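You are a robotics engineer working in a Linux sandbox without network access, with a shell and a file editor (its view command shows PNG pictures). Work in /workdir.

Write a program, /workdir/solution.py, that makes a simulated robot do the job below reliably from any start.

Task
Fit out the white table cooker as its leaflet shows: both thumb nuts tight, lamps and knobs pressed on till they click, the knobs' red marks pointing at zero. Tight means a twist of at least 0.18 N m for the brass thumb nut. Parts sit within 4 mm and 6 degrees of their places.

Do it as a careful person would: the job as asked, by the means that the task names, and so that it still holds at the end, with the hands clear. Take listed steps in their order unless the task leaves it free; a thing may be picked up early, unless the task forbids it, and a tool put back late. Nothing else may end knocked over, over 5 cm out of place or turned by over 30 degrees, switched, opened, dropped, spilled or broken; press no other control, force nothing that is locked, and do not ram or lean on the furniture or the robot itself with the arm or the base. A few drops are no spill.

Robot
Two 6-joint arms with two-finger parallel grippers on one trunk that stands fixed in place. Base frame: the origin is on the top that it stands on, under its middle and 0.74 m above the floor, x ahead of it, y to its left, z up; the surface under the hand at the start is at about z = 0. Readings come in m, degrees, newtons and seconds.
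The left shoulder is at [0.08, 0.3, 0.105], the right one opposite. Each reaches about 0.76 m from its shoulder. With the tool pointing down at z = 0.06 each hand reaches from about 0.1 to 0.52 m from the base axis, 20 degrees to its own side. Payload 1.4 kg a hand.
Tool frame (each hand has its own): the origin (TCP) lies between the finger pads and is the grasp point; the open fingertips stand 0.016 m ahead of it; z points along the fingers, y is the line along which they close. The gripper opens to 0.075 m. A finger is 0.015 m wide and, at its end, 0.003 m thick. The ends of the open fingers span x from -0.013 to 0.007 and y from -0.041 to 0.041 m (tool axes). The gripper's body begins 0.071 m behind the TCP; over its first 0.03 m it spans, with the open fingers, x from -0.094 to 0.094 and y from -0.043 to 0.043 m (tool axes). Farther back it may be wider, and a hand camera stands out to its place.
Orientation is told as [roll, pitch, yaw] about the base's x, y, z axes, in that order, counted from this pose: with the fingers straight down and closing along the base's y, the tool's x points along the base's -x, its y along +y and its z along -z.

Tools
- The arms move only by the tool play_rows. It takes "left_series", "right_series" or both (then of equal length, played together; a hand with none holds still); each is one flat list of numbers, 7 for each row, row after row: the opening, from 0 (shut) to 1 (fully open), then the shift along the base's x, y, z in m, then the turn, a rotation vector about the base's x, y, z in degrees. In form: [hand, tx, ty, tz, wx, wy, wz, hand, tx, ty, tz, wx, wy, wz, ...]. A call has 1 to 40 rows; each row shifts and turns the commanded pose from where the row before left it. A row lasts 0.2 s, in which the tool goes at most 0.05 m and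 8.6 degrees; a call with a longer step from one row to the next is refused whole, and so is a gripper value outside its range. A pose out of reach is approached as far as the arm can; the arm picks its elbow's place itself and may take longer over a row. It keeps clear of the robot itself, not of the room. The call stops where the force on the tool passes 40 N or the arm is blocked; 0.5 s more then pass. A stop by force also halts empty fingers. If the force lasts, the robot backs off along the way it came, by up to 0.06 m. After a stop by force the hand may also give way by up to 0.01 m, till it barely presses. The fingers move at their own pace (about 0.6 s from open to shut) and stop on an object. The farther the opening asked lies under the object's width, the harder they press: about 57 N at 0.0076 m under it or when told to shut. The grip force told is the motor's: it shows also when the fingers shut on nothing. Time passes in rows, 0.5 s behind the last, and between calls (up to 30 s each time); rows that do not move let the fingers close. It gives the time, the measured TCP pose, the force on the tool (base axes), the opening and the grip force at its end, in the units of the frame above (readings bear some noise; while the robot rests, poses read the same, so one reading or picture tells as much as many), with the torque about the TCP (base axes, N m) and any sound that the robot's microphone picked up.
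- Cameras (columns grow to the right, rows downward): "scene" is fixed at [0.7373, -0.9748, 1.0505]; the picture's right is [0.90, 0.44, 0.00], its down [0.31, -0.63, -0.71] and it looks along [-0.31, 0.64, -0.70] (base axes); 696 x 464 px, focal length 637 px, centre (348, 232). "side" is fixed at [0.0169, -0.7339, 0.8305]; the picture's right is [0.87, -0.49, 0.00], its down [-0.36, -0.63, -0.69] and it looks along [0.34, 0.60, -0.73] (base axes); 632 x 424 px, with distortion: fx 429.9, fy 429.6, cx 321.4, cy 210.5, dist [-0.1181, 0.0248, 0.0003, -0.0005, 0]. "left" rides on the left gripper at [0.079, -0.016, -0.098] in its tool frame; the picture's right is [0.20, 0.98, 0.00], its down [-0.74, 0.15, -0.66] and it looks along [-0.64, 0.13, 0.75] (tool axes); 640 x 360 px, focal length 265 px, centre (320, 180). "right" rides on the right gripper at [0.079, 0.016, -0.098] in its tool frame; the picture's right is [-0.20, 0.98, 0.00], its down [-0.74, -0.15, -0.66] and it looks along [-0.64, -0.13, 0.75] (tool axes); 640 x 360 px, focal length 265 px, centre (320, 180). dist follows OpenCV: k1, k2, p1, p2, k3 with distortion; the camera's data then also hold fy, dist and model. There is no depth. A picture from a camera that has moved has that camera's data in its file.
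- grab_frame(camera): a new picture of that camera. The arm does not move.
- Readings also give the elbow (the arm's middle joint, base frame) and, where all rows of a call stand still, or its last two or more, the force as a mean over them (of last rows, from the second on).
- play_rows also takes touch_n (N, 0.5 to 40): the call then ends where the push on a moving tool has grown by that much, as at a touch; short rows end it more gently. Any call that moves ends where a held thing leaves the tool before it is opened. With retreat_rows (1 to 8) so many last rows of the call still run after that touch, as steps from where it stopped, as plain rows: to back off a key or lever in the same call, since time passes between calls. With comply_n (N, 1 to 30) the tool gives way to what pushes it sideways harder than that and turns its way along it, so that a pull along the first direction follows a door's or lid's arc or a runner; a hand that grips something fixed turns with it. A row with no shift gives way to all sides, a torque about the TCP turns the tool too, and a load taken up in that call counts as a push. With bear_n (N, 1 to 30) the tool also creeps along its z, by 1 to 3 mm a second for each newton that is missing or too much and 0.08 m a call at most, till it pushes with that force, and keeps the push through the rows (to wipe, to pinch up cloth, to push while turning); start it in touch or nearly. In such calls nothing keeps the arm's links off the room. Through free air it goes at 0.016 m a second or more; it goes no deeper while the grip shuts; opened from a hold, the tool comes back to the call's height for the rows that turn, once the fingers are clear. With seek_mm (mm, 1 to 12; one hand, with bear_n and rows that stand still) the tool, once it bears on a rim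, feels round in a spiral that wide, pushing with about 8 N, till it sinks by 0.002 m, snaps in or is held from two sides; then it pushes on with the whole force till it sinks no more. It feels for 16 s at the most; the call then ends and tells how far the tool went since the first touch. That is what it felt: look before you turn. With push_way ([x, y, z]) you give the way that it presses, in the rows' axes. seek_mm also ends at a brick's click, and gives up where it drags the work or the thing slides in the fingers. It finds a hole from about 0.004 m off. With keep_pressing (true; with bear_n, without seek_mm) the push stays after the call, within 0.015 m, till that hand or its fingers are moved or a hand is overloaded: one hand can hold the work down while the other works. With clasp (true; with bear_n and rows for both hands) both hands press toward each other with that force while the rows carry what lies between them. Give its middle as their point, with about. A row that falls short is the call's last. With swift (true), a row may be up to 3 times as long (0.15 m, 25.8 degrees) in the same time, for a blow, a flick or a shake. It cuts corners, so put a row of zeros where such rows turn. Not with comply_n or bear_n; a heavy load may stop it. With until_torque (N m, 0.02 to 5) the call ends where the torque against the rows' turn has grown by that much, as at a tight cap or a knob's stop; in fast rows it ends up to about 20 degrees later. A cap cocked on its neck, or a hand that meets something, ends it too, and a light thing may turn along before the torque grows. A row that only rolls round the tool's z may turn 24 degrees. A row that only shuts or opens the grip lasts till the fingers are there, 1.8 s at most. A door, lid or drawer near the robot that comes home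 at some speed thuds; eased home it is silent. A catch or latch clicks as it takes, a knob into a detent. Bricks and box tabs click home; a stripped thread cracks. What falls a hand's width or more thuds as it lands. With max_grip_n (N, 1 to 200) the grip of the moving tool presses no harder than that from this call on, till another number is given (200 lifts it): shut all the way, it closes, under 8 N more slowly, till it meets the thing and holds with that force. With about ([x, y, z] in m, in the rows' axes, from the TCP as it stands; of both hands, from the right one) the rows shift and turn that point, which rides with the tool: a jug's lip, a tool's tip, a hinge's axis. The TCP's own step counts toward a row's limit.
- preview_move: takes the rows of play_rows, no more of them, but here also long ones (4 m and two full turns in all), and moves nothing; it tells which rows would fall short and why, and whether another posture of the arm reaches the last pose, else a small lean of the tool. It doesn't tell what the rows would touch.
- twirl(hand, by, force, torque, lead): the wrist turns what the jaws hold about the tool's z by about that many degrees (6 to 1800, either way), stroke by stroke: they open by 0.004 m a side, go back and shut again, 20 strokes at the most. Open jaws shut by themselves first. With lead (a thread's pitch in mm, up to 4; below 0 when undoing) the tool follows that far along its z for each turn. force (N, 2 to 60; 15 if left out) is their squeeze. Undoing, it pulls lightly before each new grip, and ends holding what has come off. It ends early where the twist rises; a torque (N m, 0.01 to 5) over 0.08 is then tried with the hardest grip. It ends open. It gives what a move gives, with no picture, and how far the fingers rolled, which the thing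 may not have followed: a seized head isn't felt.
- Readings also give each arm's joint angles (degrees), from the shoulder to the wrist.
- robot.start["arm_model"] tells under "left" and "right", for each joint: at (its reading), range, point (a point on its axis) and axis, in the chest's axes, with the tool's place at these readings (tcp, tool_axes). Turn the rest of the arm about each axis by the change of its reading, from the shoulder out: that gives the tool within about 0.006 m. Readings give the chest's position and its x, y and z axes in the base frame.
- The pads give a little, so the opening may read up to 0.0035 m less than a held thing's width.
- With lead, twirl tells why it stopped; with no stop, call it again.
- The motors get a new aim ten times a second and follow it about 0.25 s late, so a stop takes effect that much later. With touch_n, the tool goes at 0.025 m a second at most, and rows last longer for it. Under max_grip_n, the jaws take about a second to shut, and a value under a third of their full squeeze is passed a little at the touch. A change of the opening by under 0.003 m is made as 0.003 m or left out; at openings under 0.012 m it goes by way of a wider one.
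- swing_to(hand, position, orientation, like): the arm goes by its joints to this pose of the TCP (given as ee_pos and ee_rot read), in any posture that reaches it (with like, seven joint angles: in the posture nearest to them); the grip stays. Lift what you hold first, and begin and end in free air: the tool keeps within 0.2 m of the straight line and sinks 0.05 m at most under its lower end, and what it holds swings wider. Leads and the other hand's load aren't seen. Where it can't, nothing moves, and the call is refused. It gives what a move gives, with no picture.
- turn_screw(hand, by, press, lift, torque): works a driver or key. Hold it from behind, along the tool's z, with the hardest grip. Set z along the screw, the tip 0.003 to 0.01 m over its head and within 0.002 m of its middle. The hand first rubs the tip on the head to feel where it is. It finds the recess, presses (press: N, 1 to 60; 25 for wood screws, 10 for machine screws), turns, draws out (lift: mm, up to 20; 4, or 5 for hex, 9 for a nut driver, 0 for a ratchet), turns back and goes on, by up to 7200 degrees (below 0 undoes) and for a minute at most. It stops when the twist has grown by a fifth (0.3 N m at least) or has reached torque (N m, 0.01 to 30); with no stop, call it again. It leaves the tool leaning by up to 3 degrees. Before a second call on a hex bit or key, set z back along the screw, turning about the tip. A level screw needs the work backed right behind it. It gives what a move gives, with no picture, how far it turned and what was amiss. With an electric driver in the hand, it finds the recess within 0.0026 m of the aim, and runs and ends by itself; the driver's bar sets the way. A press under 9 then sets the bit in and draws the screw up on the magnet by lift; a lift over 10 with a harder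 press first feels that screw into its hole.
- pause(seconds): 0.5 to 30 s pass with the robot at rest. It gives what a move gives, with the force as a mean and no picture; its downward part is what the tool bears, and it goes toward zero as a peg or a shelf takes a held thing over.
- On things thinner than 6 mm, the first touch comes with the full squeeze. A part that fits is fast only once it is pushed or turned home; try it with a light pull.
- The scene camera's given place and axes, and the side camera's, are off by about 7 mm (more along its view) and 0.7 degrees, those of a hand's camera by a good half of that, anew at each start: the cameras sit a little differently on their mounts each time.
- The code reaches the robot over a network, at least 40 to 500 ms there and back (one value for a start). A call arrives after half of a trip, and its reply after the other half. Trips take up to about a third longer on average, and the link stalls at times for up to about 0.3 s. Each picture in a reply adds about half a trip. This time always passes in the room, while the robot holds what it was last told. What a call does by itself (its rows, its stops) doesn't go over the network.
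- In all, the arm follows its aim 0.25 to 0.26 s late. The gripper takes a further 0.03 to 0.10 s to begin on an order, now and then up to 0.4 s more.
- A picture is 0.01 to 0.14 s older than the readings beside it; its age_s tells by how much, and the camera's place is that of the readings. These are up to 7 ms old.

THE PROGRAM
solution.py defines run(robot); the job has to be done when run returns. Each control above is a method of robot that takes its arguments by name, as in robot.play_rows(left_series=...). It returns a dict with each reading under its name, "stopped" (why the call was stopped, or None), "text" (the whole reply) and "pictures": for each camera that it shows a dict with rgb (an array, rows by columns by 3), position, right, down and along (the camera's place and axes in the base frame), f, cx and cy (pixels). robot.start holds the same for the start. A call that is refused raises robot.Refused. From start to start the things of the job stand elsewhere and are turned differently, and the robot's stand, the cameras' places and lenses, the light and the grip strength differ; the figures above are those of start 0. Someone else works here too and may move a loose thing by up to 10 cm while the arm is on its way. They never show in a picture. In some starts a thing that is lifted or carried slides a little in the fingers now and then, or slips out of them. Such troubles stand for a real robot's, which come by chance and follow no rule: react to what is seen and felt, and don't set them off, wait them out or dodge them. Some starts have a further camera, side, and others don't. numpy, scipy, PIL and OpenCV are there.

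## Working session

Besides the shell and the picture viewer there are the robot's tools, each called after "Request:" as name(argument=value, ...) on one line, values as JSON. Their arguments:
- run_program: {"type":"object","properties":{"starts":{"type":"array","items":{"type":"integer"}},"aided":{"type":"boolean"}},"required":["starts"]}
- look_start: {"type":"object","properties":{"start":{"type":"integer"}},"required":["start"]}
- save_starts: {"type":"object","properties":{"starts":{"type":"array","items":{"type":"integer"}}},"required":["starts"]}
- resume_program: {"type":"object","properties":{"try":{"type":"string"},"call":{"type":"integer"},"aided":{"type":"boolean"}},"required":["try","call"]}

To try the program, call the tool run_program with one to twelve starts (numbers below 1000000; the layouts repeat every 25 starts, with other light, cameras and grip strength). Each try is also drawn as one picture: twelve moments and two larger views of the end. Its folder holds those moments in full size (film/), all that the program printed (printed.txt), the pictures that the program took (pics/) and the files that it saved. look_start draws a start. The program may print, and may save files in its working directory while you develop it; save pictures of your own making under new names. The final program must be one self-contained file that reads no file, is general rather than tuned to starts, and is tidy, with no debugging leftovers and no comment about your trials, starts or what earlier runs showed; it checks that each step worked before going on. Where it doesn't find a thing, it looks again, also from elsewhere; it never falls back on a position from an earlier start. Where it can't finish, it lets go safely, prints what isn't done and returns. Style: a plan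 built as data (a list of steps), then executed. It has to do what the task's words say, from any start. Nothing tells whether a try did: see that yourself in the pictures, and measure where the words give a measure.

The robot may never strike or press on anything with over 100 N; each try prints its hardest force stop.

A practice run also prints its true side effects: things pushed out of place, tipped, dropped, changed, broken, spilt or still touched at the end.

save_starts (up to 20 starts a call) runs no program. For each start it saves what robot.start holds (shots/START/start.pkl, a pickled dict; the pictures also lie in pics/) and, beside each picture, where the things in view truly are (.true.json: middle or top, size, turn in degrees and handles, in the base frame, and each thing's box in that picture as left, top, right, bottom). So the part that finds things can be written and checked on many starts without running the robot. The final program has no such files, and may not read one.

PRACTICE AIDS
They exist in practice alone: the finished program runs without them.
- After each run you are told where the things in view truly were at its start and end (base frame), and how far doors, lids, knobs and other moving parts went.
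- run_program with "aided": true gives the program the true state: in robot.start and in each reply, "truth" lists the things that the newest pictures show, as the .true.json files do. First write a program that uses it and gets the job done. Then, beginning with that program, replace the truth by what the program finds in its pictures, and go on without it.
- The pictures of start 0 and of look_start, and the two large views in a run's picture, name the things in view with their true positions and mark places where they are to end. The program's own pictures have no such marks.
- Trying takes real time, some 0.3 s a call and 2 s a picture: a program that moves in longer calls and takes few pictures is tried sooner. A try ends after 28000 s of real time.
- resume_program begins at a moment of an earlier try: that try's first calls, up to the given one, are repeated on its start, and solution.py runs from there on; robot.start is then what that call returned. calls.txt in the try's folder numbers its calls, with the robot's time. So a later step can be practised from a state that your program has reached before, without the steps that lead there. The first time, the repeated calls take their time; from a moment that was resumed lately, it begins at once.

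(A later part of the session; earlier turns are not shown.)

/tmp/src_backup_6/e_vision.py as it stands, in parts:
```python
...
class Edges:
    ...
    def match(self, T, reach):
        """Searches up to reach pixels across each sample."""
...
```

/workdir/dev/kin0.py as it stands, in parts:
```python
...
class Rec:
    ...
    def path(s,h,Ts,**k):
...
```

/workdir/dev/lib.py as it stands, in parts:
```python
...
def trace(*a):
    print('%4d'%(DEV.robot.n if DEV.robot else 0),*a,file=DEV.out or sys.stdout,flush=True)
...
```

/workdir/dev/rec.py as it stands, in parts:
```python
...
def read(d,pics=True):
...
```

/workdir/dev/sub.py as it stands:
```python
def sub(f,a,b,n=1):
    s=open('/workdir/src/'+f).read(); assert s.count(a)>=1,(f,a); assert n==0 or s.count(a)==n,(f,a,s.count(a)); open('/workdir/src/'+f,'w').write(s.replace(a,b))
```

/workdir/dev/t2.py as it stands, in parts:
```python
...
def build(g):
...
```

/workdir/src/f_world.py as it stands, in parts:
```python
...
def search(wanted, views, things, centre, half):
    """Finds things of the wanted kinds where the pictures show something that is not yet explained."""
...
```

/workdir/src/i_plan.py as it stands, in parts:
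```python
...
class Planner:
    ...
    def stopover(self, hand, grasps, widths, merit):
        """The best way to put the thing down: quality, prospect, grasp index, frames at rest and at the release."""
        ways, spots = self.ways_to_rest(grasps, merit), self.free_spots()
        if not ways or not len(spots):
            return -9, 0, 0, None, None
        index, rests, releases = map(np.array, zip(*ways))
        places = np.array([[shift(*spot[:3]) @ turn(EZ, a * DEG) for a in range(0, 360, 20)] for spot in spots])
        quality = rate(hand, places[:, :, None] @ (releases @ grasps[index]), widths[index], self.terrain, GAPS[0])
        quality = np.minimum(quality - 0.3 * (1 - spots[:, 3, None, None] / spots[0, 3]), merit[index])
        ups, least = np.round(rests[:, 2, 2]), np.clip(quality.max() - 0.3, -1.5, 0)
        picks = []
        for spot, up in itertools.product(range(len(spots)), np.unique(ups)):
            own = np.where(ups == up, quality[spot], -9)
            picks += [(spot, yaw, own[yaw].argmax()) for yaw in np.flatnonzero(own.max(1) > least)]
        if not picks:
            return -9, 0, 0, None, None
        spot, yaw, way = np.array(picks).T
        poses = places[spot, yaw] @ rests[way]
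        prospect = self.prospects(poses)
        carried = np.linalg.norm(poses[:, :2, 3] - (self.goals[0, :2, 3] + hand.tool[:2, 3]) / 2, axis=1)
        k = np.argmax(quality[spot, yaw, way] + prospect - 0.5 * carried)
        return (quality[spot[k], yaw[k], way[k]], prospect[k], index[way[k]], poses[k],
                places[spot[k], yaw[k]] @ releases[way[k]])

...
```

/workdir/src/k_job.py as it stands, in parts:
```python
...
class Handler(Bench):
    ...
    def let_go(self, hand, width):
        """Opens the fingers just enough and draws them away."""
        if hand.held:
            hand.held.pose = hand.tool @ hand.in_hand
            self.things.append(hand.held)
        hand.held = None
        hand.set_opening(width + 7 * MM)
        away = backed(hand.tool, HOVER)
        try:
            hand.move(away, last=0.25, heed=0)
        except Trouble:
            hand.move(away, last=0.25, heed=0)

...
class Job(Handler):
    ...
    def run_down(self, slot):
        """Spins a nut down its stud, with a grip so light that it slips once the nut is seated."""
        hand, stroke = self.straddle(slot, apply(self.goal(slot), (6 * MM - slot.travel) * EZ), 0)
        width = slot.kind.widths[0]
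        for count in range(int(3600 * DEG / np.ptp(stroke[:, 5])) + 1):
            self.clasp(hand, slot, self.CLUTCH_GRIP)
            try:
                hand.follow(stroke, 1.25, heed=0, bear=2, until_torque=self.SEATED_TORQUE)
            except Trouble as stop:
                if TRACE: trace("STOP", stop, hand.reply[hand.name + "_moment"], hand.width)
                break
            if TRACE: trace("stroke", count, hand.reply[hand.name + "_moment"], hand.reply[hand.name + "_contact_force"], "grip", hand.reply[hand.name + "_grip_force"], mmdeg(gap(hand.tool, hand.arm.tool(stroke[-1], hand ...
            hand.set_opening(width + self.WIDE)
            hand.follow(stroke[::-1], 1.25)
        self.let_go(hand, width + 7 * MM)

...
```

```bash
cd /workdir; export OMP_NUM_THREADS=1; cat dev/sub.py; python3 - <<'E'
import sys; sys.path.insert(0,'dev')
from sub import sub
sub('src/i_plan.py',"""        k = np.argmax(quality[spot, yaw, way] + prospect - 0.5 * carried)
""","""        upright = (poses[:, None] @ self.kind.same)[..., 2, 2].max(1)
        k = np.argmax(quality[spot, yaw, way] + prospect + 0.8 * upright - 0.5 * carried)
""")
E
(timeout 500 python3 dev/q6.py 1 20 > /tmp/q20.txt 2>&1 &) ; timeout 500 python3 dev/q6.py 2 14 > /tmp/q14.txt 2>&1; sleep 20; cat /tmp/q20.txt /tmp/q14.txt
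```

```text
def sub(f,a,b,n=1):
    s=open('/workdir/src/'+f).read(); assert s.count(a)>=1,(f,a); assert n==0 or s.count(a)==n,(f,a,s.count(a)); open('/workdir/src/'+f,'w').write(s.replace(a,b))
101 orange lamp [-0. -0. -1.] [0.49 0.42] l 0.21 tilt 30 q -9.00 -> l 0.33 tilt 30 q -9.00 -> l 0.33 tilt 30 q -9.00 -> l 0.33 tilt 30 q -9.00 -> l 0.33 tilt 30 q -9.00 -> [np.float64(-9.0), np.float64(1.45)]
104 orange lamp [-0. -0. -1.] [0.23 0.22] l -0.40 tilt 0 q -9.00 -> l 0.33 tilt 30 q -9.00 -> l 0.33 tilt 30 q -9.00 -> l 1.66 tilt 41 q 0.99
107 orange lamp [-0. -0. -1.] [0.34 0.36] l 0.33 tilt 30 q -9.00 -> l 0.33 tilt 30 q -9.00 -> l 0.33 tilt 30 q -9.00 -> l 0.33 tilt 30 q -9.00 -> l 0.33 tilt 30 q -9.00 -> [np.float64(-9.0), np.float64(1.45)]
108 orange lamp [-0. -0. -1.] [0.41 0.33] l 0.33 tilt 30 q -9.00 -> l 0.33 tilt 30 q -9.00 -> l 0.33 tilt 30 q -9.00 -> l 0.33 tilt 30 q -9.00 -> l 0.33 tilt 30 q -9.00 -> [np.float64(-9.0), np.float64(1.45)]
## orange lamp {0: 13, 1: 7, 'fail': 3, 2: 3, 3: 1} 50 s
## right thumb nut {0: 9, 2: 9, 1: 18} 254 sTraceback (most recent call last):
  File "<stdin>", line 3, in <module>
  File "/workdir/dev/sub.py", line 2, in sub
    s=open('/workdir/src/'+f).read(); assert s.count(a)>=1,(f,a); assert n==0 or s.count(a)==n,(f,a,s.count(a)); open('/workdir/src/'+f,'w').write(s.replace(a,b))
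      ~~~~^^^^^^^^^^^^^^^^^^^
FileNotFoundError: [Errno 2] No such file or directory: '/workdir/src/src/i_plan.py'
```

```bash
cd /workdir; export OMP_NUM_THREADS=1; python3 - <<'E'
import sys; sys.path.insert(0,'dev')
from sub import sub
sub('i_plan.py',"""        k = np.argmax(quality[spot, yaw, way] + prospect - 0.5 * carried)
""","""        upright = (poses[:, None] @ self.kind.same)[..., 2, 2].max(1)
        k = np.argmax(quality[spot, yaw, way] + prospect + 0.8 * upright - 0.5 * carried)
""")
E
(timeout 500 python3 dev/q6.py 1 20 22 > /tmp/q20.txt 2>&1 &) ; timeout 500 python3 dev/q6.py 2 14 > /tmp/q14.txt 2>&1;  cat /tmp/q20.txt /tmp/q14.txt
```

```text
104 orange lamp [-0. -0. -1.] [0.23 0.22] l -0.40 tilt 0 q -9.00 -> l 0.33 tilt 30 q -9.00 -> l 0.61 tilt 4 q -9.00 -> l 1.52 tilt 34 q 0.85
## orange lamp {0: 13, 1: 8, 2: 5, 3: 1} 35 s
## red lamp {0: 9, 1: 6, 2: 6} 26 s
## right thumb nut {0: 9, 2: 9, 1: 18} 235 s
```

```bash
cd /workdir; cat dev/lib.py dev/drive.py; grep -n "TRACE" src/*.py | grep -v ":\s*if TRACE" ; cat src/b_arm.py
```

```text
# loads the src modules into one namespace
import traceback,sys,glob,pickle,json,time,os; sys.path.insert(0,'/workdir/dev')
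from mont import mont
for _f in sorted(glob.glob('/workdir/src/[a-z]_*.py')): exec(compile(open(_f).read(),_f,'exec'))
np.set_printoptions(precision=3,suppress=True,linewidth=170)
def bgr(i): return np.ascontiguousarray(i[...,::-1])
KINDS={k.name:k for k in [PAN,BOARD,RACK,REST,STAND,BENCH,*PARTS]}
def _kind(n): return KINDS[n]
SLOTS={s[1].name:s[1] for s in PLAN}
def _step(n): return SLOTS[n]
Kind.__reduce__=lambda s:(_kind,(s.name,))
Slot.__reduce__=lambda s:(_step,(s.name,))
Hand.__getstate__=lambda s:{k:v for k,v in s.__dict__.items() if k not in('robot',)}
DEV=type('D',(),dict(out=None,n=0,robot=None))
def mmdeg(s): return '['+' '.join('%.1f'%v for v in np.asarray(s)[:3]/MM)+' | '+' '.join('%.1f'%v for v in np.asarray(s)[3:]/DEG)+']'
def trace(*a):
    print('%4d'%(DEV.robot.n if DEV.robot else 0),*a,file=DEV.out or sys.stdout,flush=True)
def draw(view,things,s=1,col=(0,255,0)):
    im=bgr((view.image*view.arm.white).clip(0,255).astype(np.uint8))
    if s!=1: im=cv2.resize(im,None,fx=s,fy=s,interpolation=cv2.INTER_CUBIC)
    for th in things:
        sh,T=th.kind.shape,th.pose
        k=sh.outline(apply(inv(T),view.eye))[0];X=apply(T,sh.points[k]);X=X[(X-view.eye)@view.frame[:3,2]>.02]
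        for u in (view.project(X)+.5)*s-.5:
            if 0<=u[0]<im.shape[1]-1 and 0<=u[1]<im.shape[0]-1: im[int(u[1]+.5),int(u[0]+.5)]=col
    return im
def crop(w,things,X,half=.03,size=300):
    u=w.project(np.array(X));s=size/2/(half/max((X-w.eye)@w.frame[:3,2],.02)*w.focal)
    im=cv2.warpAffine(bgr((w.image*w.arm.white).clip(0,255).astype(np.uint8)),np.array([[s,0,size/2-u[0]*s],[0,s,size/2-u[1]*s]]),(size,size),flags=cv2.INTER_CUBIC)
    for th in things:
        sh,T=th.kind.shape,th.pose
        for p in (w.project(apply(T,sh.points[sh.outline(apply(inv(T),w.eye))[0]]))-u)*s+size/2:
            if 0<=p[0]<size-1 and 0<=p[1]<size-1: im[int(p[1]+.5),int(p[0]+.5)]=(0,255,0)
    return im
def show(view,things,close=True):
    if not DEV.out: return ''
    DEV.n+=1;os.makedirs('dbg',exist_ok=True)
    im=crop(view,things,things[0].middle,things[0].kind.shape.reach+.014,280) if close and things[0].kind.shape.reach<.05 else draw(view,things)
    cv2.putText(im,str(DEV.n),(3,14),0,.5,(0,255,255),1);cv2.imwrite('dbg/%d.jpg'%DEV.n,im,[cv2.IMWRITE_JPEG_QUALITY,92]);return '#%d'%DEV.n
# development driver: runs the job with tracing and checkpoints. cfg in dev/cfg.json:
# {"resume": "runs/x/ck_N.pkl", "steps": {start: [plan indices]}, "until": n, "cap": sim seconds}
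from lib import *
import lib,traceback
from rec import Log
class Cap(BaseException): pass
def run(robot):
    cfg=json.load(open('/workdir/dev/cfg.json'));lib.TRACE=True;robot=Log(robot);DEV.robot=robot;DEV.out=open('trace.txt','w');t0=time.time()
    now=lambda: max(h.reply['t'] for h in job.hands)
    def checkpoint(job,step,n):
        i=PLAN.index(step)
        if n==1: pickle.dump((job,robot.n),open('ck_%02d.pkl'%i,'wb'))
        trace('=====',i,describe(step),'try',n,'t %.0f real %.0f'%(now(),time.time()-t0))
        if now()>cfg.get('cap',1e9) or os.path.exists('/workdir/dev/STOP'): raise Cap
    Job.checkpoint=checkpoint
    start=os.getcwd().split('start')[-1]
    plan=[PLAN[i] for i in cfg.get('steps',{}).get(start,range(cfg.get('until',len(PLAN))))]
    try:
        if cfg.get('resume'):
            job,robot.n=pickle.load(open('/workdir/'+cfg['resume'],'rb'))
            for h in job.hands: h.robot=robot
        else:
            job=Job(robot);job.survey()
            pickle.dump(([(th.kind.name,th.pose) for th in job.things if th.kind not in PARTS+[REST]],job.views,[]),open('survey.pkl','wb'));del job.views
        try: job.execute(plan)
        except Cap: print('CAPPED')
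        pickle.dump((job,robot.n),open('ck_end.pkl','wb'))
        if cfg.get('extra'): exec(open('/workdir/'+cfg['extra']).read(),{**lib.__dict__,'job':job,'robot':robot})
        job.leave()
        print('open',[PLAN.index(s) for s in job.open_steps(plan)])
    except Exception: traceback.print_exc(file=sys.stdout)
    trace('===== end')
    print('calls',robot.n,'sim %.0f real %.0f cpu %.0f'%(now(),time.time()-t0,time.process_time()))
src/a_base.py:17:TRACE = False


# ------------------------------------------------------------------------------------------------
# Arm geometry, and the errors that lie between its readings and its true pose
# ------------------------------------------------------------------------------------------------

DOWN = np.diag([-1.0, 1.0, -1.0])
JOINT_LOW = np.array([-140, -60, -60, -178, -86, -118]) * DEG
JOINT_HIGH = np.array([140, 118, 85, -2, 88, 118]) * DEG
FARTHEST_INWARD = 78 * DEG
SHOULDER_OUT, UPPER_ARM, FOREARM, FOREARM_RISE, WRIST_DROP = 0.02, 0.264, 0.245, 0.06, 0.074
WRIST_TO_TCP = np.array([0.044, 0.0, 0.1663])
LINK_MASS = (1.47, 0.98, 0.47, 0.4, 0.75)


def about_axis(k, angle):
    """Rotation matrices about coordinate axis k, for an array of angles."""
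    R = np.zeros(np.shape(angle) + (3, 3))
    i, j = (k + 1) % 3, (k + 2) % 3
    R[..., k, k] = 1
    R[..., i, i] = R[..., j, j] = np.cos(angle)
    R[..., j, i] = np.sin(angle)
    R[..., i, j] = -R[..., j, i]
    return R


class Arm:
    """Joint angles are as the motors read them; true poses are in the frame of the work."""

    BASE, OFFSET, SAG, PLAY, MOUNT = slice(0, 6), slice(6, 12), slice(12, 18), slice(18, 24), slice(24, 30)
    TYPICAL = np.r_[np.zeros(12), np.array([0.04, 0.04, 0.045, 0.45, 0.7, 0.5]) * DEG,
                    np.array([-0.17, -0.05, -0.04, -0.03, -0.06, -0.04]) * DEG, np.zeros(6)]
    SPREAD = np.r_[0.03, 0.03, 0.01, np.array([1.2, 1.2, 4]) * DEG, np.full(6, 2.2 * DEG),
                   np.array([0.001, 0.02, 0.025, 0.22, 0.35, 0.4]) * DEG, np.full(6, 0.05 * DEG),
                   np.full(3, 4 * MM), np.full(3, 0.35 * DEG)]

    def __init__(self, shoulder, mount):
        self.shoulder, self.mount_drawn = np.array(shoulder), mount
        self.side = np.sign(self.shoulder[1])
        self.error, self.doubt = self.TYPICAL.copy(), np.diag(self.SPREAD ** 2)
        self.white = np.ones(3, np.float32)

    def chain(self, q):
        """Tool frames as read, with the point and axis of each joint, for an array of postures."""
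        q = np.asarray(q)
        pitch = np.cumsum(q[..., 1:4], -1)
        heading = about_axis(2, q[..., 0])
        upper, fore, wrist = (heading @ about_axis(1, pitch[..., k]) for k in range(3))
        roll = wrist @ about_axis(0, q[..., 4])
        first = self.shoulder + 0 * heading[..., 0]
        second = first + SHOULDER_OUT * heading[..., 0]
        third = second + UPPER_ARM * upper[..., 2]
        fourth = third + FOREARM * fore[..., 0] + FOREARM_RISE * fore[..., 2]
        centre = fourth - WRIST_DROP * wrist[..., 2]
        T = np.zeros(q.shape[:-1] + (4, 4))
        T[..., :3, :3] = roll @ about_axis(2, q[..., 5]) @ DOWN
        T[..., :3, 3] = centre + T[..., :3, :3] @ WRIST_TO_TCP
        T[..., 3, 3] = 1
        across = heading[..., 1]
        return (T, np.stack([first, second, third, fourth, centre, centre], -2),
                np.stack([heading[..., 2], across, across, across, wrist[..., 0], roll[..., 2]], -2))

    def solve(self, T):
        """Joint angles for an array of tool frames as read; NaN beyond the arm's length."""
        R = T[..., :3, :3]
        centre = T[..., :3, 3] - R @ WRIST_TO_TCP - self.shoulder
        heading = np.arctan2(centre[..., 1], centre[..., 0])
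        M = about_axis(2, -heading) @ R @ DOWN
        pitch = np.arctan2(M[..., 0, 2], M[..., 2, 2])
        out = np.hypot(centre[..., 0], centre[..., 1]) - SHOULDER_OUT + WRIST_DROP * np.sin(pitch)
        up = centre[..., 2] + WRIST_DROP * np.cos(pitch)
        fore = math.hypot(FOREARM, FOREARM_RISE)
        cosine = (out ** 2 + up ** 2 - UPPER_ARM ** 2 - fore ** 2) / (2 * UPPER_ARM * fore)
        bend = np.arccos(np.where(np.abs(cosine) < 1, cosine, np.nan))
        lean = np.arctan2(out, up) - np.arctan2(fore * np.sin(bend), UPPER_ARM + fore * np.cos(bend))
        elbow = bend - math.atan2(FOREARM, FOREARM_RISE)
        return np.stack([heading, lean, elbow, pitch - lean - elbow, -np.arcsin(np.clip(M[..., 1, 2], -1, 1)),
                         np.arctan2(M[..., 1, 0], M[..., 1, 1])], -1)

    def weight_torque(self, q):
        T, points, axes = self.chain(q)
        middles = [points[..., 1:3, :].mean(-2), points[..., 2:4, :].mean(-2), points[..., 4, :], points[..., 4, :],
                   T[..., :3, 3] + T[..., :3, :3] @ np.array([-0.03, 0, -0.1])]
        torque = np.zeros(np.shape(q))
        for link, (mass, middle) in enumerate(zip(LINK_MASS, middles)):
            lever = middle[..., None, :] - points
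            torque[..., :link + 2] += 9.81 * mass * (lever[..., 0] * axes[..., 1]
                                                     - lever[..., 1] * axes[..., 0])[..., :link + 2]
        return torque

    def bend(self, q, way):
        return self.error[self.OFFSET] + self.error[self.SAG] * self.weight_torque(q) + self.error[self.PLAY] * way

    @property
    def base(self):
        return moved(frame(None, self.shoulder), self.error[self.BASE]) @ frame(None, -self.shoulder)

    @property
    def mount(self):
        return moved(self.mount_drawn, self.error[self.MOUNT])

    def tool(self, q, way=0):
        """True tool frames; way tells in which sense each joint moved last."""
        return self.base @ self.chain(q + self.bend(q, way))[0]

    def posture(self, T, way=0):
        """Joint readings at which the tool truly is at T."""
        q = self.solve(inv(self.base) @ T)
        return q - self.bend(q - self.error[self.OFFSET], way)

    def jacobian(self, q, point=None):
        """Shift of a point (the TCP by default) and turn of the tool, for each joint's turn."""
        T, points, axes = self.chain(q)
        spot = T[:3, 3] if point is None else apply(T, point)
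        return np.vstack([np.cross(axes, spot - points).T, axes.T])

    def slopes(self, q, way, point=None):
        """The jacobian of the true arm."""
        return np.kron(np.eye(2), self.base[:3, :3]) @ self.jacobian(q + self.bend(q, way), point)

    def camera_slopes(self, q, way):
        """The true camera frame and its change with each of the errors."""
        T = self.tool(q, way)
        C = T @ self.mount
        by_base = np.eye(6)
        by_base[:3, 3:] = np.cross(np.eye(3), C[:3, 3] - apply(self.base, self.shoulder)).T
        by_joint = self.slopes(q, way, self.mount[:3, 3])
        return C, np.hstack([by_base, by_joint, by_joint * self.weight_torque(q), by_joint * way,
                             np.kron(np.eye(2), T[:3, :3])])

    def calibrate(self, sightings, mounts=()):
        """Fits the errors to lists of (q, way, camera frame, information) and of (mount frame, information)."""
        for _ in range(5):
            H = np.diag(self.SPREAD ** -2.0)
            g = H @ (self.TYPICAL - self.error)
            for q, way, seen, information in sightings:
                C, slopes = self.camera_slopes(q, way)
                H += slopes.T @ information @ slopes
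                g += slopes.T @ information @ gap(seen, C)
            for seen, information in mounts:
                H[self.MOUNT, self.MOUNT] += information
                g[self.MOUNT] += information @ gap(seen, self.mount)
            self.error = self.error + np.linalg.solve(H, g)
        self.doubt = np.linalg.inv(H)

    def room(self, q):
        """How far the joints are from their limits, and the arm from the robot's pole, for an array of postures."""
        room = np.minimum(np.minimum(q - JOINT_LOW, JOINT_HIGH - q).min(-1), FARTHEST_INWARD + self.side * q[..., 0])
        return np.nan_to_num(room, nan=-1)
```

```bash
cd /workdir; export OMP_NUM_THREADS=1; python3 - <<'E'
import sys; sys.path.insert(0,'dev')
from sub import sub
sub('k_job.py',"""            except Trouble as stop:
                if TRACE: trace("STOP", stop, hand""","""            except Trouble:
                if TRACE: trace("STOP", hand.reply["stopped"], hand""")
sub('k_job.py',"for count in range(int(3600","for _ in range(int(3600")
sub('k_job.py','trace("stroke", count, ','trace("stroke", _, ')
E
cat > dev/build.py <<'E'
# builds the single-file program: python3 dev/build.py [out]
import glob,sys,re,ast,collections
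head='''"""Fits out the table cooker in the order of its leaflet.

Each hand's camera is first calibrated on the cooker's pan, and the loose parts are found by matching models of
them to the pictures. PLAN then lists the steps; Job carries them out, checks each one by sight, feel or sound,
and tries again where a check fails.
"""
'''
lines=[l for f in sorted(glob.glob('/workdir/src/[a-z]_*.py')) for l in open(f).read().splitlines() if not re.match(r'\s*(if TRACE|TRACE = False)',l)]
text=head+'\n'.join(lines)+'\n'
out=sys.argv[1] if len(sys.argv)>1 else '/tmp/built.py'
tree=ast.parse(text);open(out,'w').write(text)
assert not re.search(r'TRACE|trace\(|mmdeg|show\(',text)
for i,l in enumerate(text.splitlines()):
    if len(l)>120: print('long',i+1,len(l),l.strip()[:60])
loads=collections.Counter(n.id for n in ast.walk(tree) if isinstance(n,ast.Name) and isinstance(n.ctx,ast.Load))
attrs=collections.Counter(n.attr for n in ast.walk(tree) if isinstance(n,ast.Attribute) and isinstance(n.ctx,ast.Load))
for f in ast.walk(tree):
    if isinstance(f,ast.FunctionDef):
        st={n.id for n in ast.walk(f) if isinstance(n,ast.Name) and isinstance(n.ctx,ast.Store)}|{a.arg for a in f.args.args}
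        ld={n.id for n in ast.walk(f) if isinstance(n,ast.Name) and isinstance(n.ctx,ast.Load)}
        for v in st-ld-{'_','self'}: print('unused local',f.name,v)
        if not loads[f.name] and not attrs[f.name] and not f.name.startswith('__'): print('unused function',f.name)
    if isinstance(f,ast.Attribute) and isinstance(f.ctx,ast.Store) and not attrs[f.attr]: print('unused attribute',f.attr)
for n in tree.body:
    for body in ([n] if not isinstance(n,ast.ClassDef) else n.body):
        if isinstance(body,ast.Assign):
            for t in ast.walk(body):
                if isinstance(t,ast.Name) and isinstance(t.ctx,ast.Store) and not loads[t.id] and not attrs[t.id]: print('unused name',t.id)
print(out,len(text.splitlines()),'lines')
E
python3 dev/build.py
```

```text
Traceback (most recent call last):
  File "/workdir/dev/build.py", line 14, in <module>
    assert not re.search(r'TRACE|trace\(|mmdeg|show\(',text)
           ^^^^^^^^^^^^^^^^^^^^^^^^^^^^^^^^^^^^^^^^^^^^^^^^^
AssertionError
```

```bash
cd /workdir; grep -nE 'TRACE|trace\(|mmdeg|show\(' /tmp/built.py; cat src/f_world.py
```

```text
1572:        blur = view.focal * (math.sqrt(np.trace(doubt[:3, :3])) / 0.15 + math.sqrt(np.trace(doubt[3:, 3:])))


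# ------------------------------------------------------------------------------------------------
# What is known of the bench
# ------------------------------------------------------------------------------------------------

class Thing:
    def __init__(self, kind, pose):
        self.kind, self.pose = kind, pose
        self.slot, self.sure, self.failed_grasps = None, False, []

    @property
    def middle(self):
        return apply(self.pose, self.kind.shape.middle)

    def cast(self, eye, rays):
        return self.kind.shape.cast(apply(inv(self.pose), eye), rays @ self.pose[:3, :3])[:2]

    def met_by(self, eye, rays):
        """Indices of the rays that come near it."""
        to = self.middle - eye
        inside = to @ to - self.kind.shape.reach ** 2
        return np.arange(len(rays)) if inside < 0 else np.flatnonzero(rays @ to > math.sqrt(inside))


def cast_at(things, eye, rays):
    """Distance and paint of what each ray meets among these things."""
    depth, paint = np.full(len(rays), FAR), np.full(len(rays), PAINT["room"])
    for thing in things:
        k = thing.met_by(eye, rays)
        if len(k):
            distance, colour = thing.cast(eye, rays[k])
            nearer = distance < depth[k]
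            depth[k[nearer]], paint[k[nearer]] = distance[nearer], colour[nearer]
    return depth, paint


def among(things):
    """The surroundings, as Fit takes them."""
    return lambda view, rays: cast_at(things, view.eye, rays)


class Terrain:
    """Heights of things on a grid of millimetres, plain and with margins."""

    CORNER, CELLS = np.array([-0.1, -0.72]), np.array([760, 1440])

    def __init__(self, things):
        self.top = np.full(self.CELLS, -0.3, np.float32)
        solids = [(apply(thing.pose, np.vstack([s.low, s.high])), min if s.hollow else max)
                  for thing in things for s in thing.kind.shape.solids]
        for corners, level in sorted(solids, key=lambda solid: solid[0][:, 2].max()):
            outline = cv2.convexHull(np.round((corners[:, 1::-1] - self.CORNER[::-1]) / MM * 8).astype(np.int32))
            cv2.fillConvexPoly(self.top, outline, float(level(corners[:, 2])), cv2.LINE_8, 3)
        self.near = cv2.dilate(self.top, np.ones((3, 3), np.uint8))
        self.wide = cv2.dilate(self.near, disc(4))
        self.cruise = np.maximum(self.wide, 40 * MM)
        self.under = cv2.erode(self.top, np.ones((9, 9), np.uint8))
        self.firm = np.maximum(cv2.dilate(self.under, np.ones((9, 9), np.uint8)), 0)

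    def cell(self, X):
        at = np.nan_to_num((X[..., :2] - self.CORNER) / MM + 0.5).astype(int).clip(0, self.CELLS - 1)
        return at[..., 0], at[..., 1]

    def height(self, X):
        return self.top[self.cell(X)]

    def ground(self, X):
        """Height of what would bear a thing there: pegs and thin walls do not count."""
        return self.firm[self.cell(X)]

    def float_of(self, kind, poses):
        """How far a thing would drop from each of these poses."""
        X = kind.feet @ np.swapaxes(poses[:, :3, :3], 1, 2) + poses[:, None, :3, 3]
        return (X[..., 2] - self.ground(X)).min(1)


def grid(centre, half, step, z=0.0):
    """Points over a rectangle, as an array of rows and columns."""
    axes = [np.linspace(c - h, c + h, int(2 * h / step) + 1) for c, h in zip(centre, half)]
    return np.stack(np.meshgrid(*axes, [z], indexing="ij"), -1)[:, :, 0]


def disc(radius):
    return cv2.getStructuringElement(cv2.MORPH_ELLIPSE, (2 * radius + 1,) * 2)


class Scene:
    """A view, and what the known things would show in it."""

    STEP = 3

    def __init__(self, view, things):
        self.view = view
        tone = ((tones(view.image * view.arm.white) - TONE_LOW) / TONE_STEP).astype(int).clip(0, TONE_COUNT - 1)
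        self.tone = np.ravel_multi_index(np.moveaxis(tone, -1, 0), TONE_COUNT).astype(np.int32)
        columns, rows = (np.arange(self.STEP // 2, n + self.STEP // 2, self.STEP) for n in view.size)
        self.rays = view.rays(np.stack(np.meshgrid(columns, rows), -1).astype(float)).reshape(-1, 3)
        self.grid = len(rows), len(columns)
        self.depth, self.paint = cast_at(things, view.eye, self.rays)

    def add(self, thing):
        depth, paint = cast_at([thing], self.view.eye, self.rays)
        nearer = depth < self.depth + 2 * MM
        self.depth[nearer], self.paint[nearer] = depth[nearer], paint[nearer]

    def look_up(self, X):
        """For points: whether they would show, the tone seen there and its likelihood without them."""
        view = self.view
        uv = np.round(view.project(X)).astype(int)
        u, v = uv[..., 0].clip(0, view.size[0] - 1), uv[..., 1].clip(0, view.size[1] - 1)
        cell = v // self.STEP * self.grid[1] + u // self.STEP
        sight = X - view.eye
        shown = (u == uv[..., 0]) & (v == uv[..., 1]) & ~view.blocked[v, u]
        shown &= np.einsum("...c,...c", sight, sight) < (self.depth[cell] + 4 * MM) ** 2
        tone = self.tone[v, u]
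        return shown, tone, LIKELY[self.paint[cell], tone]


def evidence(kind, poses, scenes, marks=False):
    """For an array of poses: how much better the thing, or its marks, explain the pictures; and its area in them."""
    points, normals, paints, areas = kind.marks if marks else kind.skin
    R = np.swapaxes(poses[:, :3, :3], 1, 2)
    X, N = points @ R + poses[:, None, :3, 3], normals @ R
    gain, area = np.zeros(len(poses)), np.zeros(len(poses))
    for scene in scenes:
        shown, tone, without = scene.look_up(X)
        if marks:
            without = LIKELY[kind.plain[:, None, None], tone].max(0) - 2
        facing = np.einsum("pnc,pc->pn", N, unit(scene.view.eye - X.mean(1))).clip(0) * areas * shown
        gain += np.sum(facing * (LIKELY[paints, tone] - without).clip(-6, 6), 1)
        area += facing.sum(1)
    return gain, area


def best_views(views, point, count, reach=0.0):
    """The views that show a point most closely."""
    shown = [v for v in views if (point - v.eye) @ v.frame[:3, 2] > 0.03 and norm(point - v.eye) < 0.4
             and (v.shows(v.project(point), 8) or reach > 0.05 and v.inside(v.project(point), -100))]
    return sorted(shown, key=lambda v: norm(point - v.eye))[:count]


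def guess_pose(kind, up, centre, radius, scenes, terrain, rng, yaw=math.pi, lift=0.0, uneven=False):
    """The likeliest resting pose near a place, on the terrain or at a given height, by ever closer random tries."""
    count = int(np.clip((1 if kind.spins and abs(up[2]) > 0.99 else 3) * 250 * radius / kind.shape.reach, 150, 1500))
    rolls = kind.is_round and not kind.spins and abs(up[2]) < 0.9
    limits = np.array([radius, radius, yaw, math.pi * rolls, 0, 0, 0])
    tries = np.r_[centre[:2], np.zeros(5)] + rng.uniform(-1, 1, (count, 7)) * limits
    spread = limits * [0.25, 0.25, 0.1, 0.1, 0, 0, 0]
    if uneven and lift:
        spread[4:] = 2 * DEG, 2 * DEG, 6 * MM
    elif uneven:
        spread[4:6] = 8 * DEG
        tries[:, 4:6] = rng.normal(0, 14 * DEG, (count, 2))
    for round_ in range(7 if uneven else 4):
        poses = kind.resting(up, tries[:, 2], tries[:, 3])
        middle = poses[:, :3, :3] @ kind.shape.middle + poses[:, :3, 3]
        poses[:, :3, :3] = about_axis(0, tries[:, 4]) @ about_axis(1, tries[:, 5]) @ poses[:, :3, :3]
        middle += np.c_[tries[:, :2], tries[:, 6] + (lift or terrain.ground(tries))]
        poses[:, :3, 3] = middle - poses[:, :3, :3] @ kind.shape.middle
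        if uneven and not lift:
            poses[:, 2, 3] -= terrain.float_of(kind, poses) + 0.5 * MM
        gain = evidence(kind, poses, scenes)[0]
        order = np.argsort(-gain)[:max(12 >> round_, 3)]
        kept = tries[order]
        noise = rng.normal(size=(70, 7)) * spread * (0.75 if uneven else 0.5) ** round_
        tries = np.vstack([kept, np.resize(kept, (70, 7)) + noise])
    return gain[order[0]], poses[order[0]]


def firm_in(anchor, T, shift_sd, turn_sd):
    """Information matrix that holds T within these deviations, as measured at and along another frame."""
    lever = np.eye(6)
    lever[:3, 3:] = np.cross(np.eye(3), anchor[:3, 3] - T[:3, 3]).T
    lever = np.kron(np.eye(2), anchor[:3, :3].T) @ lever
    return lever.T @ stiffness(shift_sd, turn_sd) @ lever


def firm_at(kind, T, shift_sd, turn_sd):
    return firm_in(shift(*apply(T, kind.shape.middle)), T, shift_sd, turn_sd)


def laid_down(kind, T, terrain):
    """The resting pose next to T, how far T is turned and lifted from it, and whether the ground there is even."""
    up = T[2, :3]
    ups = [S[:3, :3] @ u for S in kind.same for u in kind.ups]
    if kind.is_round:
        ups = [np.r_[unit(up[:2] + 1e-9) * norm(u[:2]), u[2]] for u in ups]
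    rest = max(ups, key=lambda u: u @ up)
    middle = apply(T, kind.shape.middle)
    R = swing(T[:3, :3] @ rest, EZ) @ T[:3, :3]
    level = frame(R, middle - R @ kind.shape.middle)
    corners = apply(level, kind.shape.corners)
    drop = corners[:, 2].min() - terrain.ground(middle)
    return shift(z=-drop) @ level, angle_between(rest, up), drop, np.ptp(terrain.near[terrain.cell(corners)].clip(0)) < MM


def pin_down(kind, T, scenes, things, terrain):
    """Fits a thing's edges freely, and again at rest if it turns out to be so. Also tells how plausible that is."""
    around, views = among(things), [scene.view for scene in scenes]
    firmness = firm_at(kind, T, [4 * MM, 4 * MM, 2.5 * MM], [6 * DEG, 6 * DEG, 10 * DEG])
    fit = Fit(kind.shape, T, views, firmness, (8, 5, 3) if kind.shape.reach > 0.05 else (4, 3, 2), around)
    if len(kind.alike):
        poses = fit.pose @ kind.alike
        T = poses[evidence(kind, poses, scenes, marks=True)[0].argmax()]
        firmness = firm_at(kind, T, [4 * MM, 4 * MM, 2.5 * MM], [6 * DEG, 6 * DEG, 10 * DEG])
        fit = Fit(kind.shape, T, views, firmness, (5, 3, 2) if kind.shape.reach > 0.05 else (3, 2, 2), around)
    level, tilt, drop, even = laid_down(kind, fit.pose, terrain)
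    if kind is not PANEL and (even or tilt < 14 * DEG) and abs(drop) < 4 * MM:
        firmness = firm_at(kind, level, [3 * MM, 3 * MM, 0.15 * MM], [0.1 * DEG, 0.1 * DEG, 8 * DEG])
        at_rest = Fit(kind.shape, level, views, firmness, (3, 2), around)
        if at_rest.support > fit.support - (0.2 if even else 0.1):
            return at_rest, 1.0
    corners = apply(fit.pose, kind.shape.corners)
    sunk = (terrain.under[terrain.cell(corners)] - corners[:, 2]).max()
    afloat = (corners[:, 2] - terrain.wide[terrain.cell(corners)]).min() * (kind is not PANEL)
    return fit, (0.8 if even else 0.95) / (1 + (max(sunk - MM, afloat - MM, 0) / (4 * MM)) ** 2)


def borne_out(kind, fit, scenes):
    """How much a fitted thing explains of the pictures; 0 if they do not bear it out."""
    gain, area = (value[0] for value in evidence(kind, fit.pose[None], scenes))
    if TRACE > 1: print("   try", kind.name, (apply(fit.pose, kind.shape.middle) / MM).round(), fit.pose[2, :3].round(2), "gain %.0f mean %.2f support %.2f count %.0f" % (gain * 1e6, gain / (area + 1e-9), fit.support, fit.count))
    least = 0.2 if kind is SPRING and gain > 2 * area else 0.35
    return gain * (0.6 + fit.support) if fit.support > least and gain > 0.8 * area and fit.count > 20 else 0.0


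def marks_belie(kind, T, scene):
    """Whether a thing's marks plainly show that it is turned otherwise than its outline lets it seem."""
    if not len(kind.alike):
        return False
    gain, area = evidence(kind, T @ np.vstack([np.eye(4)[None], kind.alike]), [scene], marks=True)
    if TRACE: trace("marks", kind.name, "own %.0f/%.0f best %.0f/%.0f" % (gain[0] * 1e6, area[0] * 1e6, gain.max() * 1e6, area[gain.argmax()] * 1e6))
    return gain.max() > 3 * area[gain.argmax()] and gain[0] < min(0, gain.max() - (8 * MM) ** 2)


def mark_angle(view, T):
    """By how much the red mark on a knob's top is turned from where frame T has it; None if it does not show."""
    angle = 0.0
    for _ in range(3):
        spots = grid((-9 * MM, 0), (5 * MM, 4.5 * MM), 0.3 * MM, KNOB.height)
        uv = view.project(apply(T @ turn(EZ, angle), spots))
        redness = view.colours(uv) @ [1, -0.5, -0.5]
        redness = (redness - np.median(redness) - 0.3 * np.ptp(redness, axis=1, keepdims=True)).clip(0)
        clear = view.shows(uv).all(1) & (redness.max(1) > 12)
        if clear.mean() < 0.7:
            return None
        middles = np.sum(redness * spots[..., 1], 1)[clear] / redness.sum(1)[clear]
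        angle += math.atan(np.polyfit(spots[clear, 0, 0], middles, 1)[0])
    return angle


def track(kind, T, firmness, scene, things, expected=False):
    """Follows a thing in one picture from where it is believed to be; None if it is not there.

    A thing that is expected there need not stand out in colour, so long as its edges show.
    """
    rng = np.random.default_rng(0)
    root = np.linalg.cholesky(np.linalg.inv(firmness))
    tries = rng.normal(0, 1.5, (300, 6))
    for round_ in range(4):
        steps = tries @ root.T
        poses = np.tile(T, (len(tries), 1, 1))
        poses[:, :3, :3] = Rotation.from_rotvec(steps[:, 3:]).as_matrix() @ T[:3, :3]
        poses[:, :3, 3] += steps[:, :3]
        gain = sum(evidence(kind, poses, [scene], marks)[0] for marks in {False, kind is KNOB})
        order = np.argsort(np.sum(tries ** 2, 1) / 2 - gain / (4 * MM) ** 2)[:6]
        tries = np.vstack([tries[order], np.resize(tries[order], (90, 6)) + rng.normal(0, 0.6 ** (round_ + 1), (90, 6))])
    reaches = (8, 5, 3, 2) if kind.shape.reach > 0.05 else (4, 3, 2)
    fits = [Fit(kind.shape, start, [scene.view], firmness, reaches, among(things), T) for start in (T, poses[order[0]])]
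    for fit in fits:
        gain, area = evidence(kind, fit.pose[None], [scene])
        fit.likeness, step = gain[0] / (area[0] + 1e-9), gap(fit.pose, T)
        fit.merit = fit.support + 0.1 * fit.likeness - 0.01 * step @ firmness @ step
    fit = max(fits, key=lambda fit: fit.merit)
    if TRACE: trace("track", kind.name, "sup %.2f/%.2f n %.0f mean %.1f merit %.2f" % (fits[0].support, fits[1].support, fit.count, fit.likeness, fit.merit), "moved", mmdeg(gap(fit.pose, T)), show(scene.view, [Thing(kind, fit.pose)]))
    outlined = fit.support > 0.7 and fit.count > 40 or expected and fit.support > 0.45 and fit.likeness > -1
    return fit if outlined or fit.support > 0.25 and fit.likeness > 0.2 else None


def identify(kinds, spot, scenes, things, terrain, rng, believed=None):
    """The thing of one of these kinds that the pictures show at a spot, or None."""
    guesses = []
    for kind in kinds:
        near = [scenes[view] for view in best_views(scenes, spot, 4, kind.shape.reach)]
        reach = kind.shape.reach
        step = reach < 0.05 and np.ptp(terrain.ground(grid(spot[:2], (reach, reach), reach / 4))) > 3 * MM
        for up, uneven in itertools.product(kind.ups, {False, step}):
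            lift = 24 * MM * (kind is PANEL)
            guesses.append((*guess_pose(kind, up, spot, 0.75 * reach, near, terrain, rng, math.pi, lift, uneven), kind))
    guesses.sort(key=lambda guess: -guess[0])
    if believed is not None:
        guesses.insert(0, (max(guesses[0][0], 1e-9), believed, kinds[0]))
    best, best_merit = None, 0.0
    for gain, T, kind in guesses[:6]:
        if gain <= 0 or gain < 0.6 * guesses[0][0]:
            break
        count = 8 if kind.shape.reach > 0.05 else 5
        close = [scenes[view] for view in best_views(scenes, apply(T, kind.shape.middle), count, kind.shape.reach)]
        fit, plausible = pin_down(kind, T, close, things, terrain)
        merit = plausible * borne_out(kind, fit, [scenes[view] for view in best_views(scenes, spot, 4, kind.shape.reach)])
        if merit > best_merit:
            best, best_merit = Thing(kind, fit.pose), merit
            best.support = fit.support
            if TRACE: best.mean = np.divide(*evidence(kind, fit.pose[None], close))[0]
    return best


def strangeness(paints, spots, scenes):
    """For each paint and spot: how much better that paint there explains the pictures than the known things do."""
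    total, count = np.zeros((len(paints),) + spots.shape[:-1]), np.zeros(spots.shape[:-1])
    for scene in scenes:
        shown, tone, without = scene.look_up(spots)
        distance = np.sum((spots[shown] - scene.view.eye) ** 2, -1)
        total[:, shown] += 0.05 / distance * (LIKELY[paints[:, None], tone[shown]] - without[shown]).clip(-4, 4)
        count[shown] += 0.05 / distance
    return total / (count + 0.7)


def search(wanted, views, things, centre, half):
    """Finds things of the wanted kinds where the pictures show something that is not yet explained."""
    rng = np.random.default_rng(len(views))
    terrain = Terrain(things)
    scenes = {view: Scene(view, things) for view in views}
    wanted, things, found = list(wanted), list(things), []
    floor = grid(centre, half, 3 * MM)
    on_bench = (np.abs(ndimage.maximum_filter(terrain.height(floor), 3)) < 0.08) & (floor[..., 0] > 0.115)
    floor[..., 2] = terrain.ground(floor)
    spots = np.stack([floor + [0, 0, 7 * MM], floor + [0, 0, 21 * MM]])
    for big in (True, False):
        tried, misses, by_paint = ~on_bench, 0, None
        while misses < (4 if big else 12):
            kinds = [kind for kind in dict.fromkeys(wanted) if (kind.shape.reach > 0.05) == big]
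            if not kinds:
                break
            if by_paint is None:
                paints = np.unique(np.concatenate([kind.skin[2] for kind in kinds]))
                by_paint = strangeness(paints, spots, scenes.values())
            strange = by_paint.max(0)
            strength = ndimage.uniform_filter(strange, (1, 15, 15) if big else (1, 3, 3))
            wide, close = (ndimage.uniform_filter(strange.clip(0), (1, n, n), mode="nearest") for n in (31, 19))
            sprawl = (1.6 * wide - 0.6 * close) * (not big)
            peak = np.unravel_index(np.argmax((strength - 2 * sprawl) * ~tried), strength.shape)
            if strength[peak] < 0.5 or tried[peak[1:]]:
                break
            window = ndimage.uniform_filter(by_paint[:, peak[0]], (1, 3, 3))[(slice(None), *peak[1:])]
            likely = [kind for kind in kinds if window[np.isin(paints, kind.skin[2])].max() > 0.4 * strength[peak]]
            thing = identify(likely, spots[peak], scenes, things, terrain, rng)
            distance = np.linalg.norm(floor - floor[peak[1:]], axis=-1)
            tried |= distance < (40 if big else 9) * MM
            if TRACE > 1: print("peak", (spots[peak] / MM).round(), round(strength[peak], 1), thing and thing.kind.name)
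            if thing:
                wanted.remove(thing.kind)
                things.append(thing)
                found.append(thing)
                by_paint = None
                for scene in scenes.values():
                    scene.add(thing)
            else:
                misses += 1
                tried |= distance < 12 * MM * sprawl[peak]
    return found
```

```bash
cd /workdir; sed -i "s/r'TRACE|trace\\\\(|/r'TRACE|[^.]trace\\\\(|/" dev/build.py; grep -n assert dev/build.py; python3 dev/build.py
```

```text
14:assert not re.search(r'TRACE|[^.]trace\(|mmdeg|show\(',text)
long 648 127 pinches=[((0, y, 1.5), EX, 56, (6, 9)) for y in (-50, -25, 0
long 658 129 alike=[A @ B for A in turns_about(EX, 2, 8.1) for B in turns
long 847 121 fit = Fit(shape, moved(T, -lever @ guess), [view], back.T @ 
long 1043 122 return shift(z=-drop) @ level, angle_between(rest, up), drop
long 1114 121 tries = np.vstack([tries[order], np.resize(tries[order], (90
long 1146 122 merit = plausible * borne_out(kind, fit, [scenes[view] for v
long 1636 123 outline = np.vstack([np.c_[np.roll([along * 0 + s, along], k
long 1872 122 quality, prospect, k, *_ = self.stopover(hand, kind.grasps[u
long 2097 123 return 10 * max(in_the_way, 0) + np.abs(around).clip(0, 0.02
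long 2336 123 if norm(off[:2]) > 3 * MM or abs(off[2]) > 4 * MM or abs(off
unused function wrap
unused local gripper_solids side
unused local bare_table view
unused function run
unused local put_down quality
unused function review
unused function press
unused function run_down
unused function tighten
unused name _
/tmp/built.py 2465 lines
```

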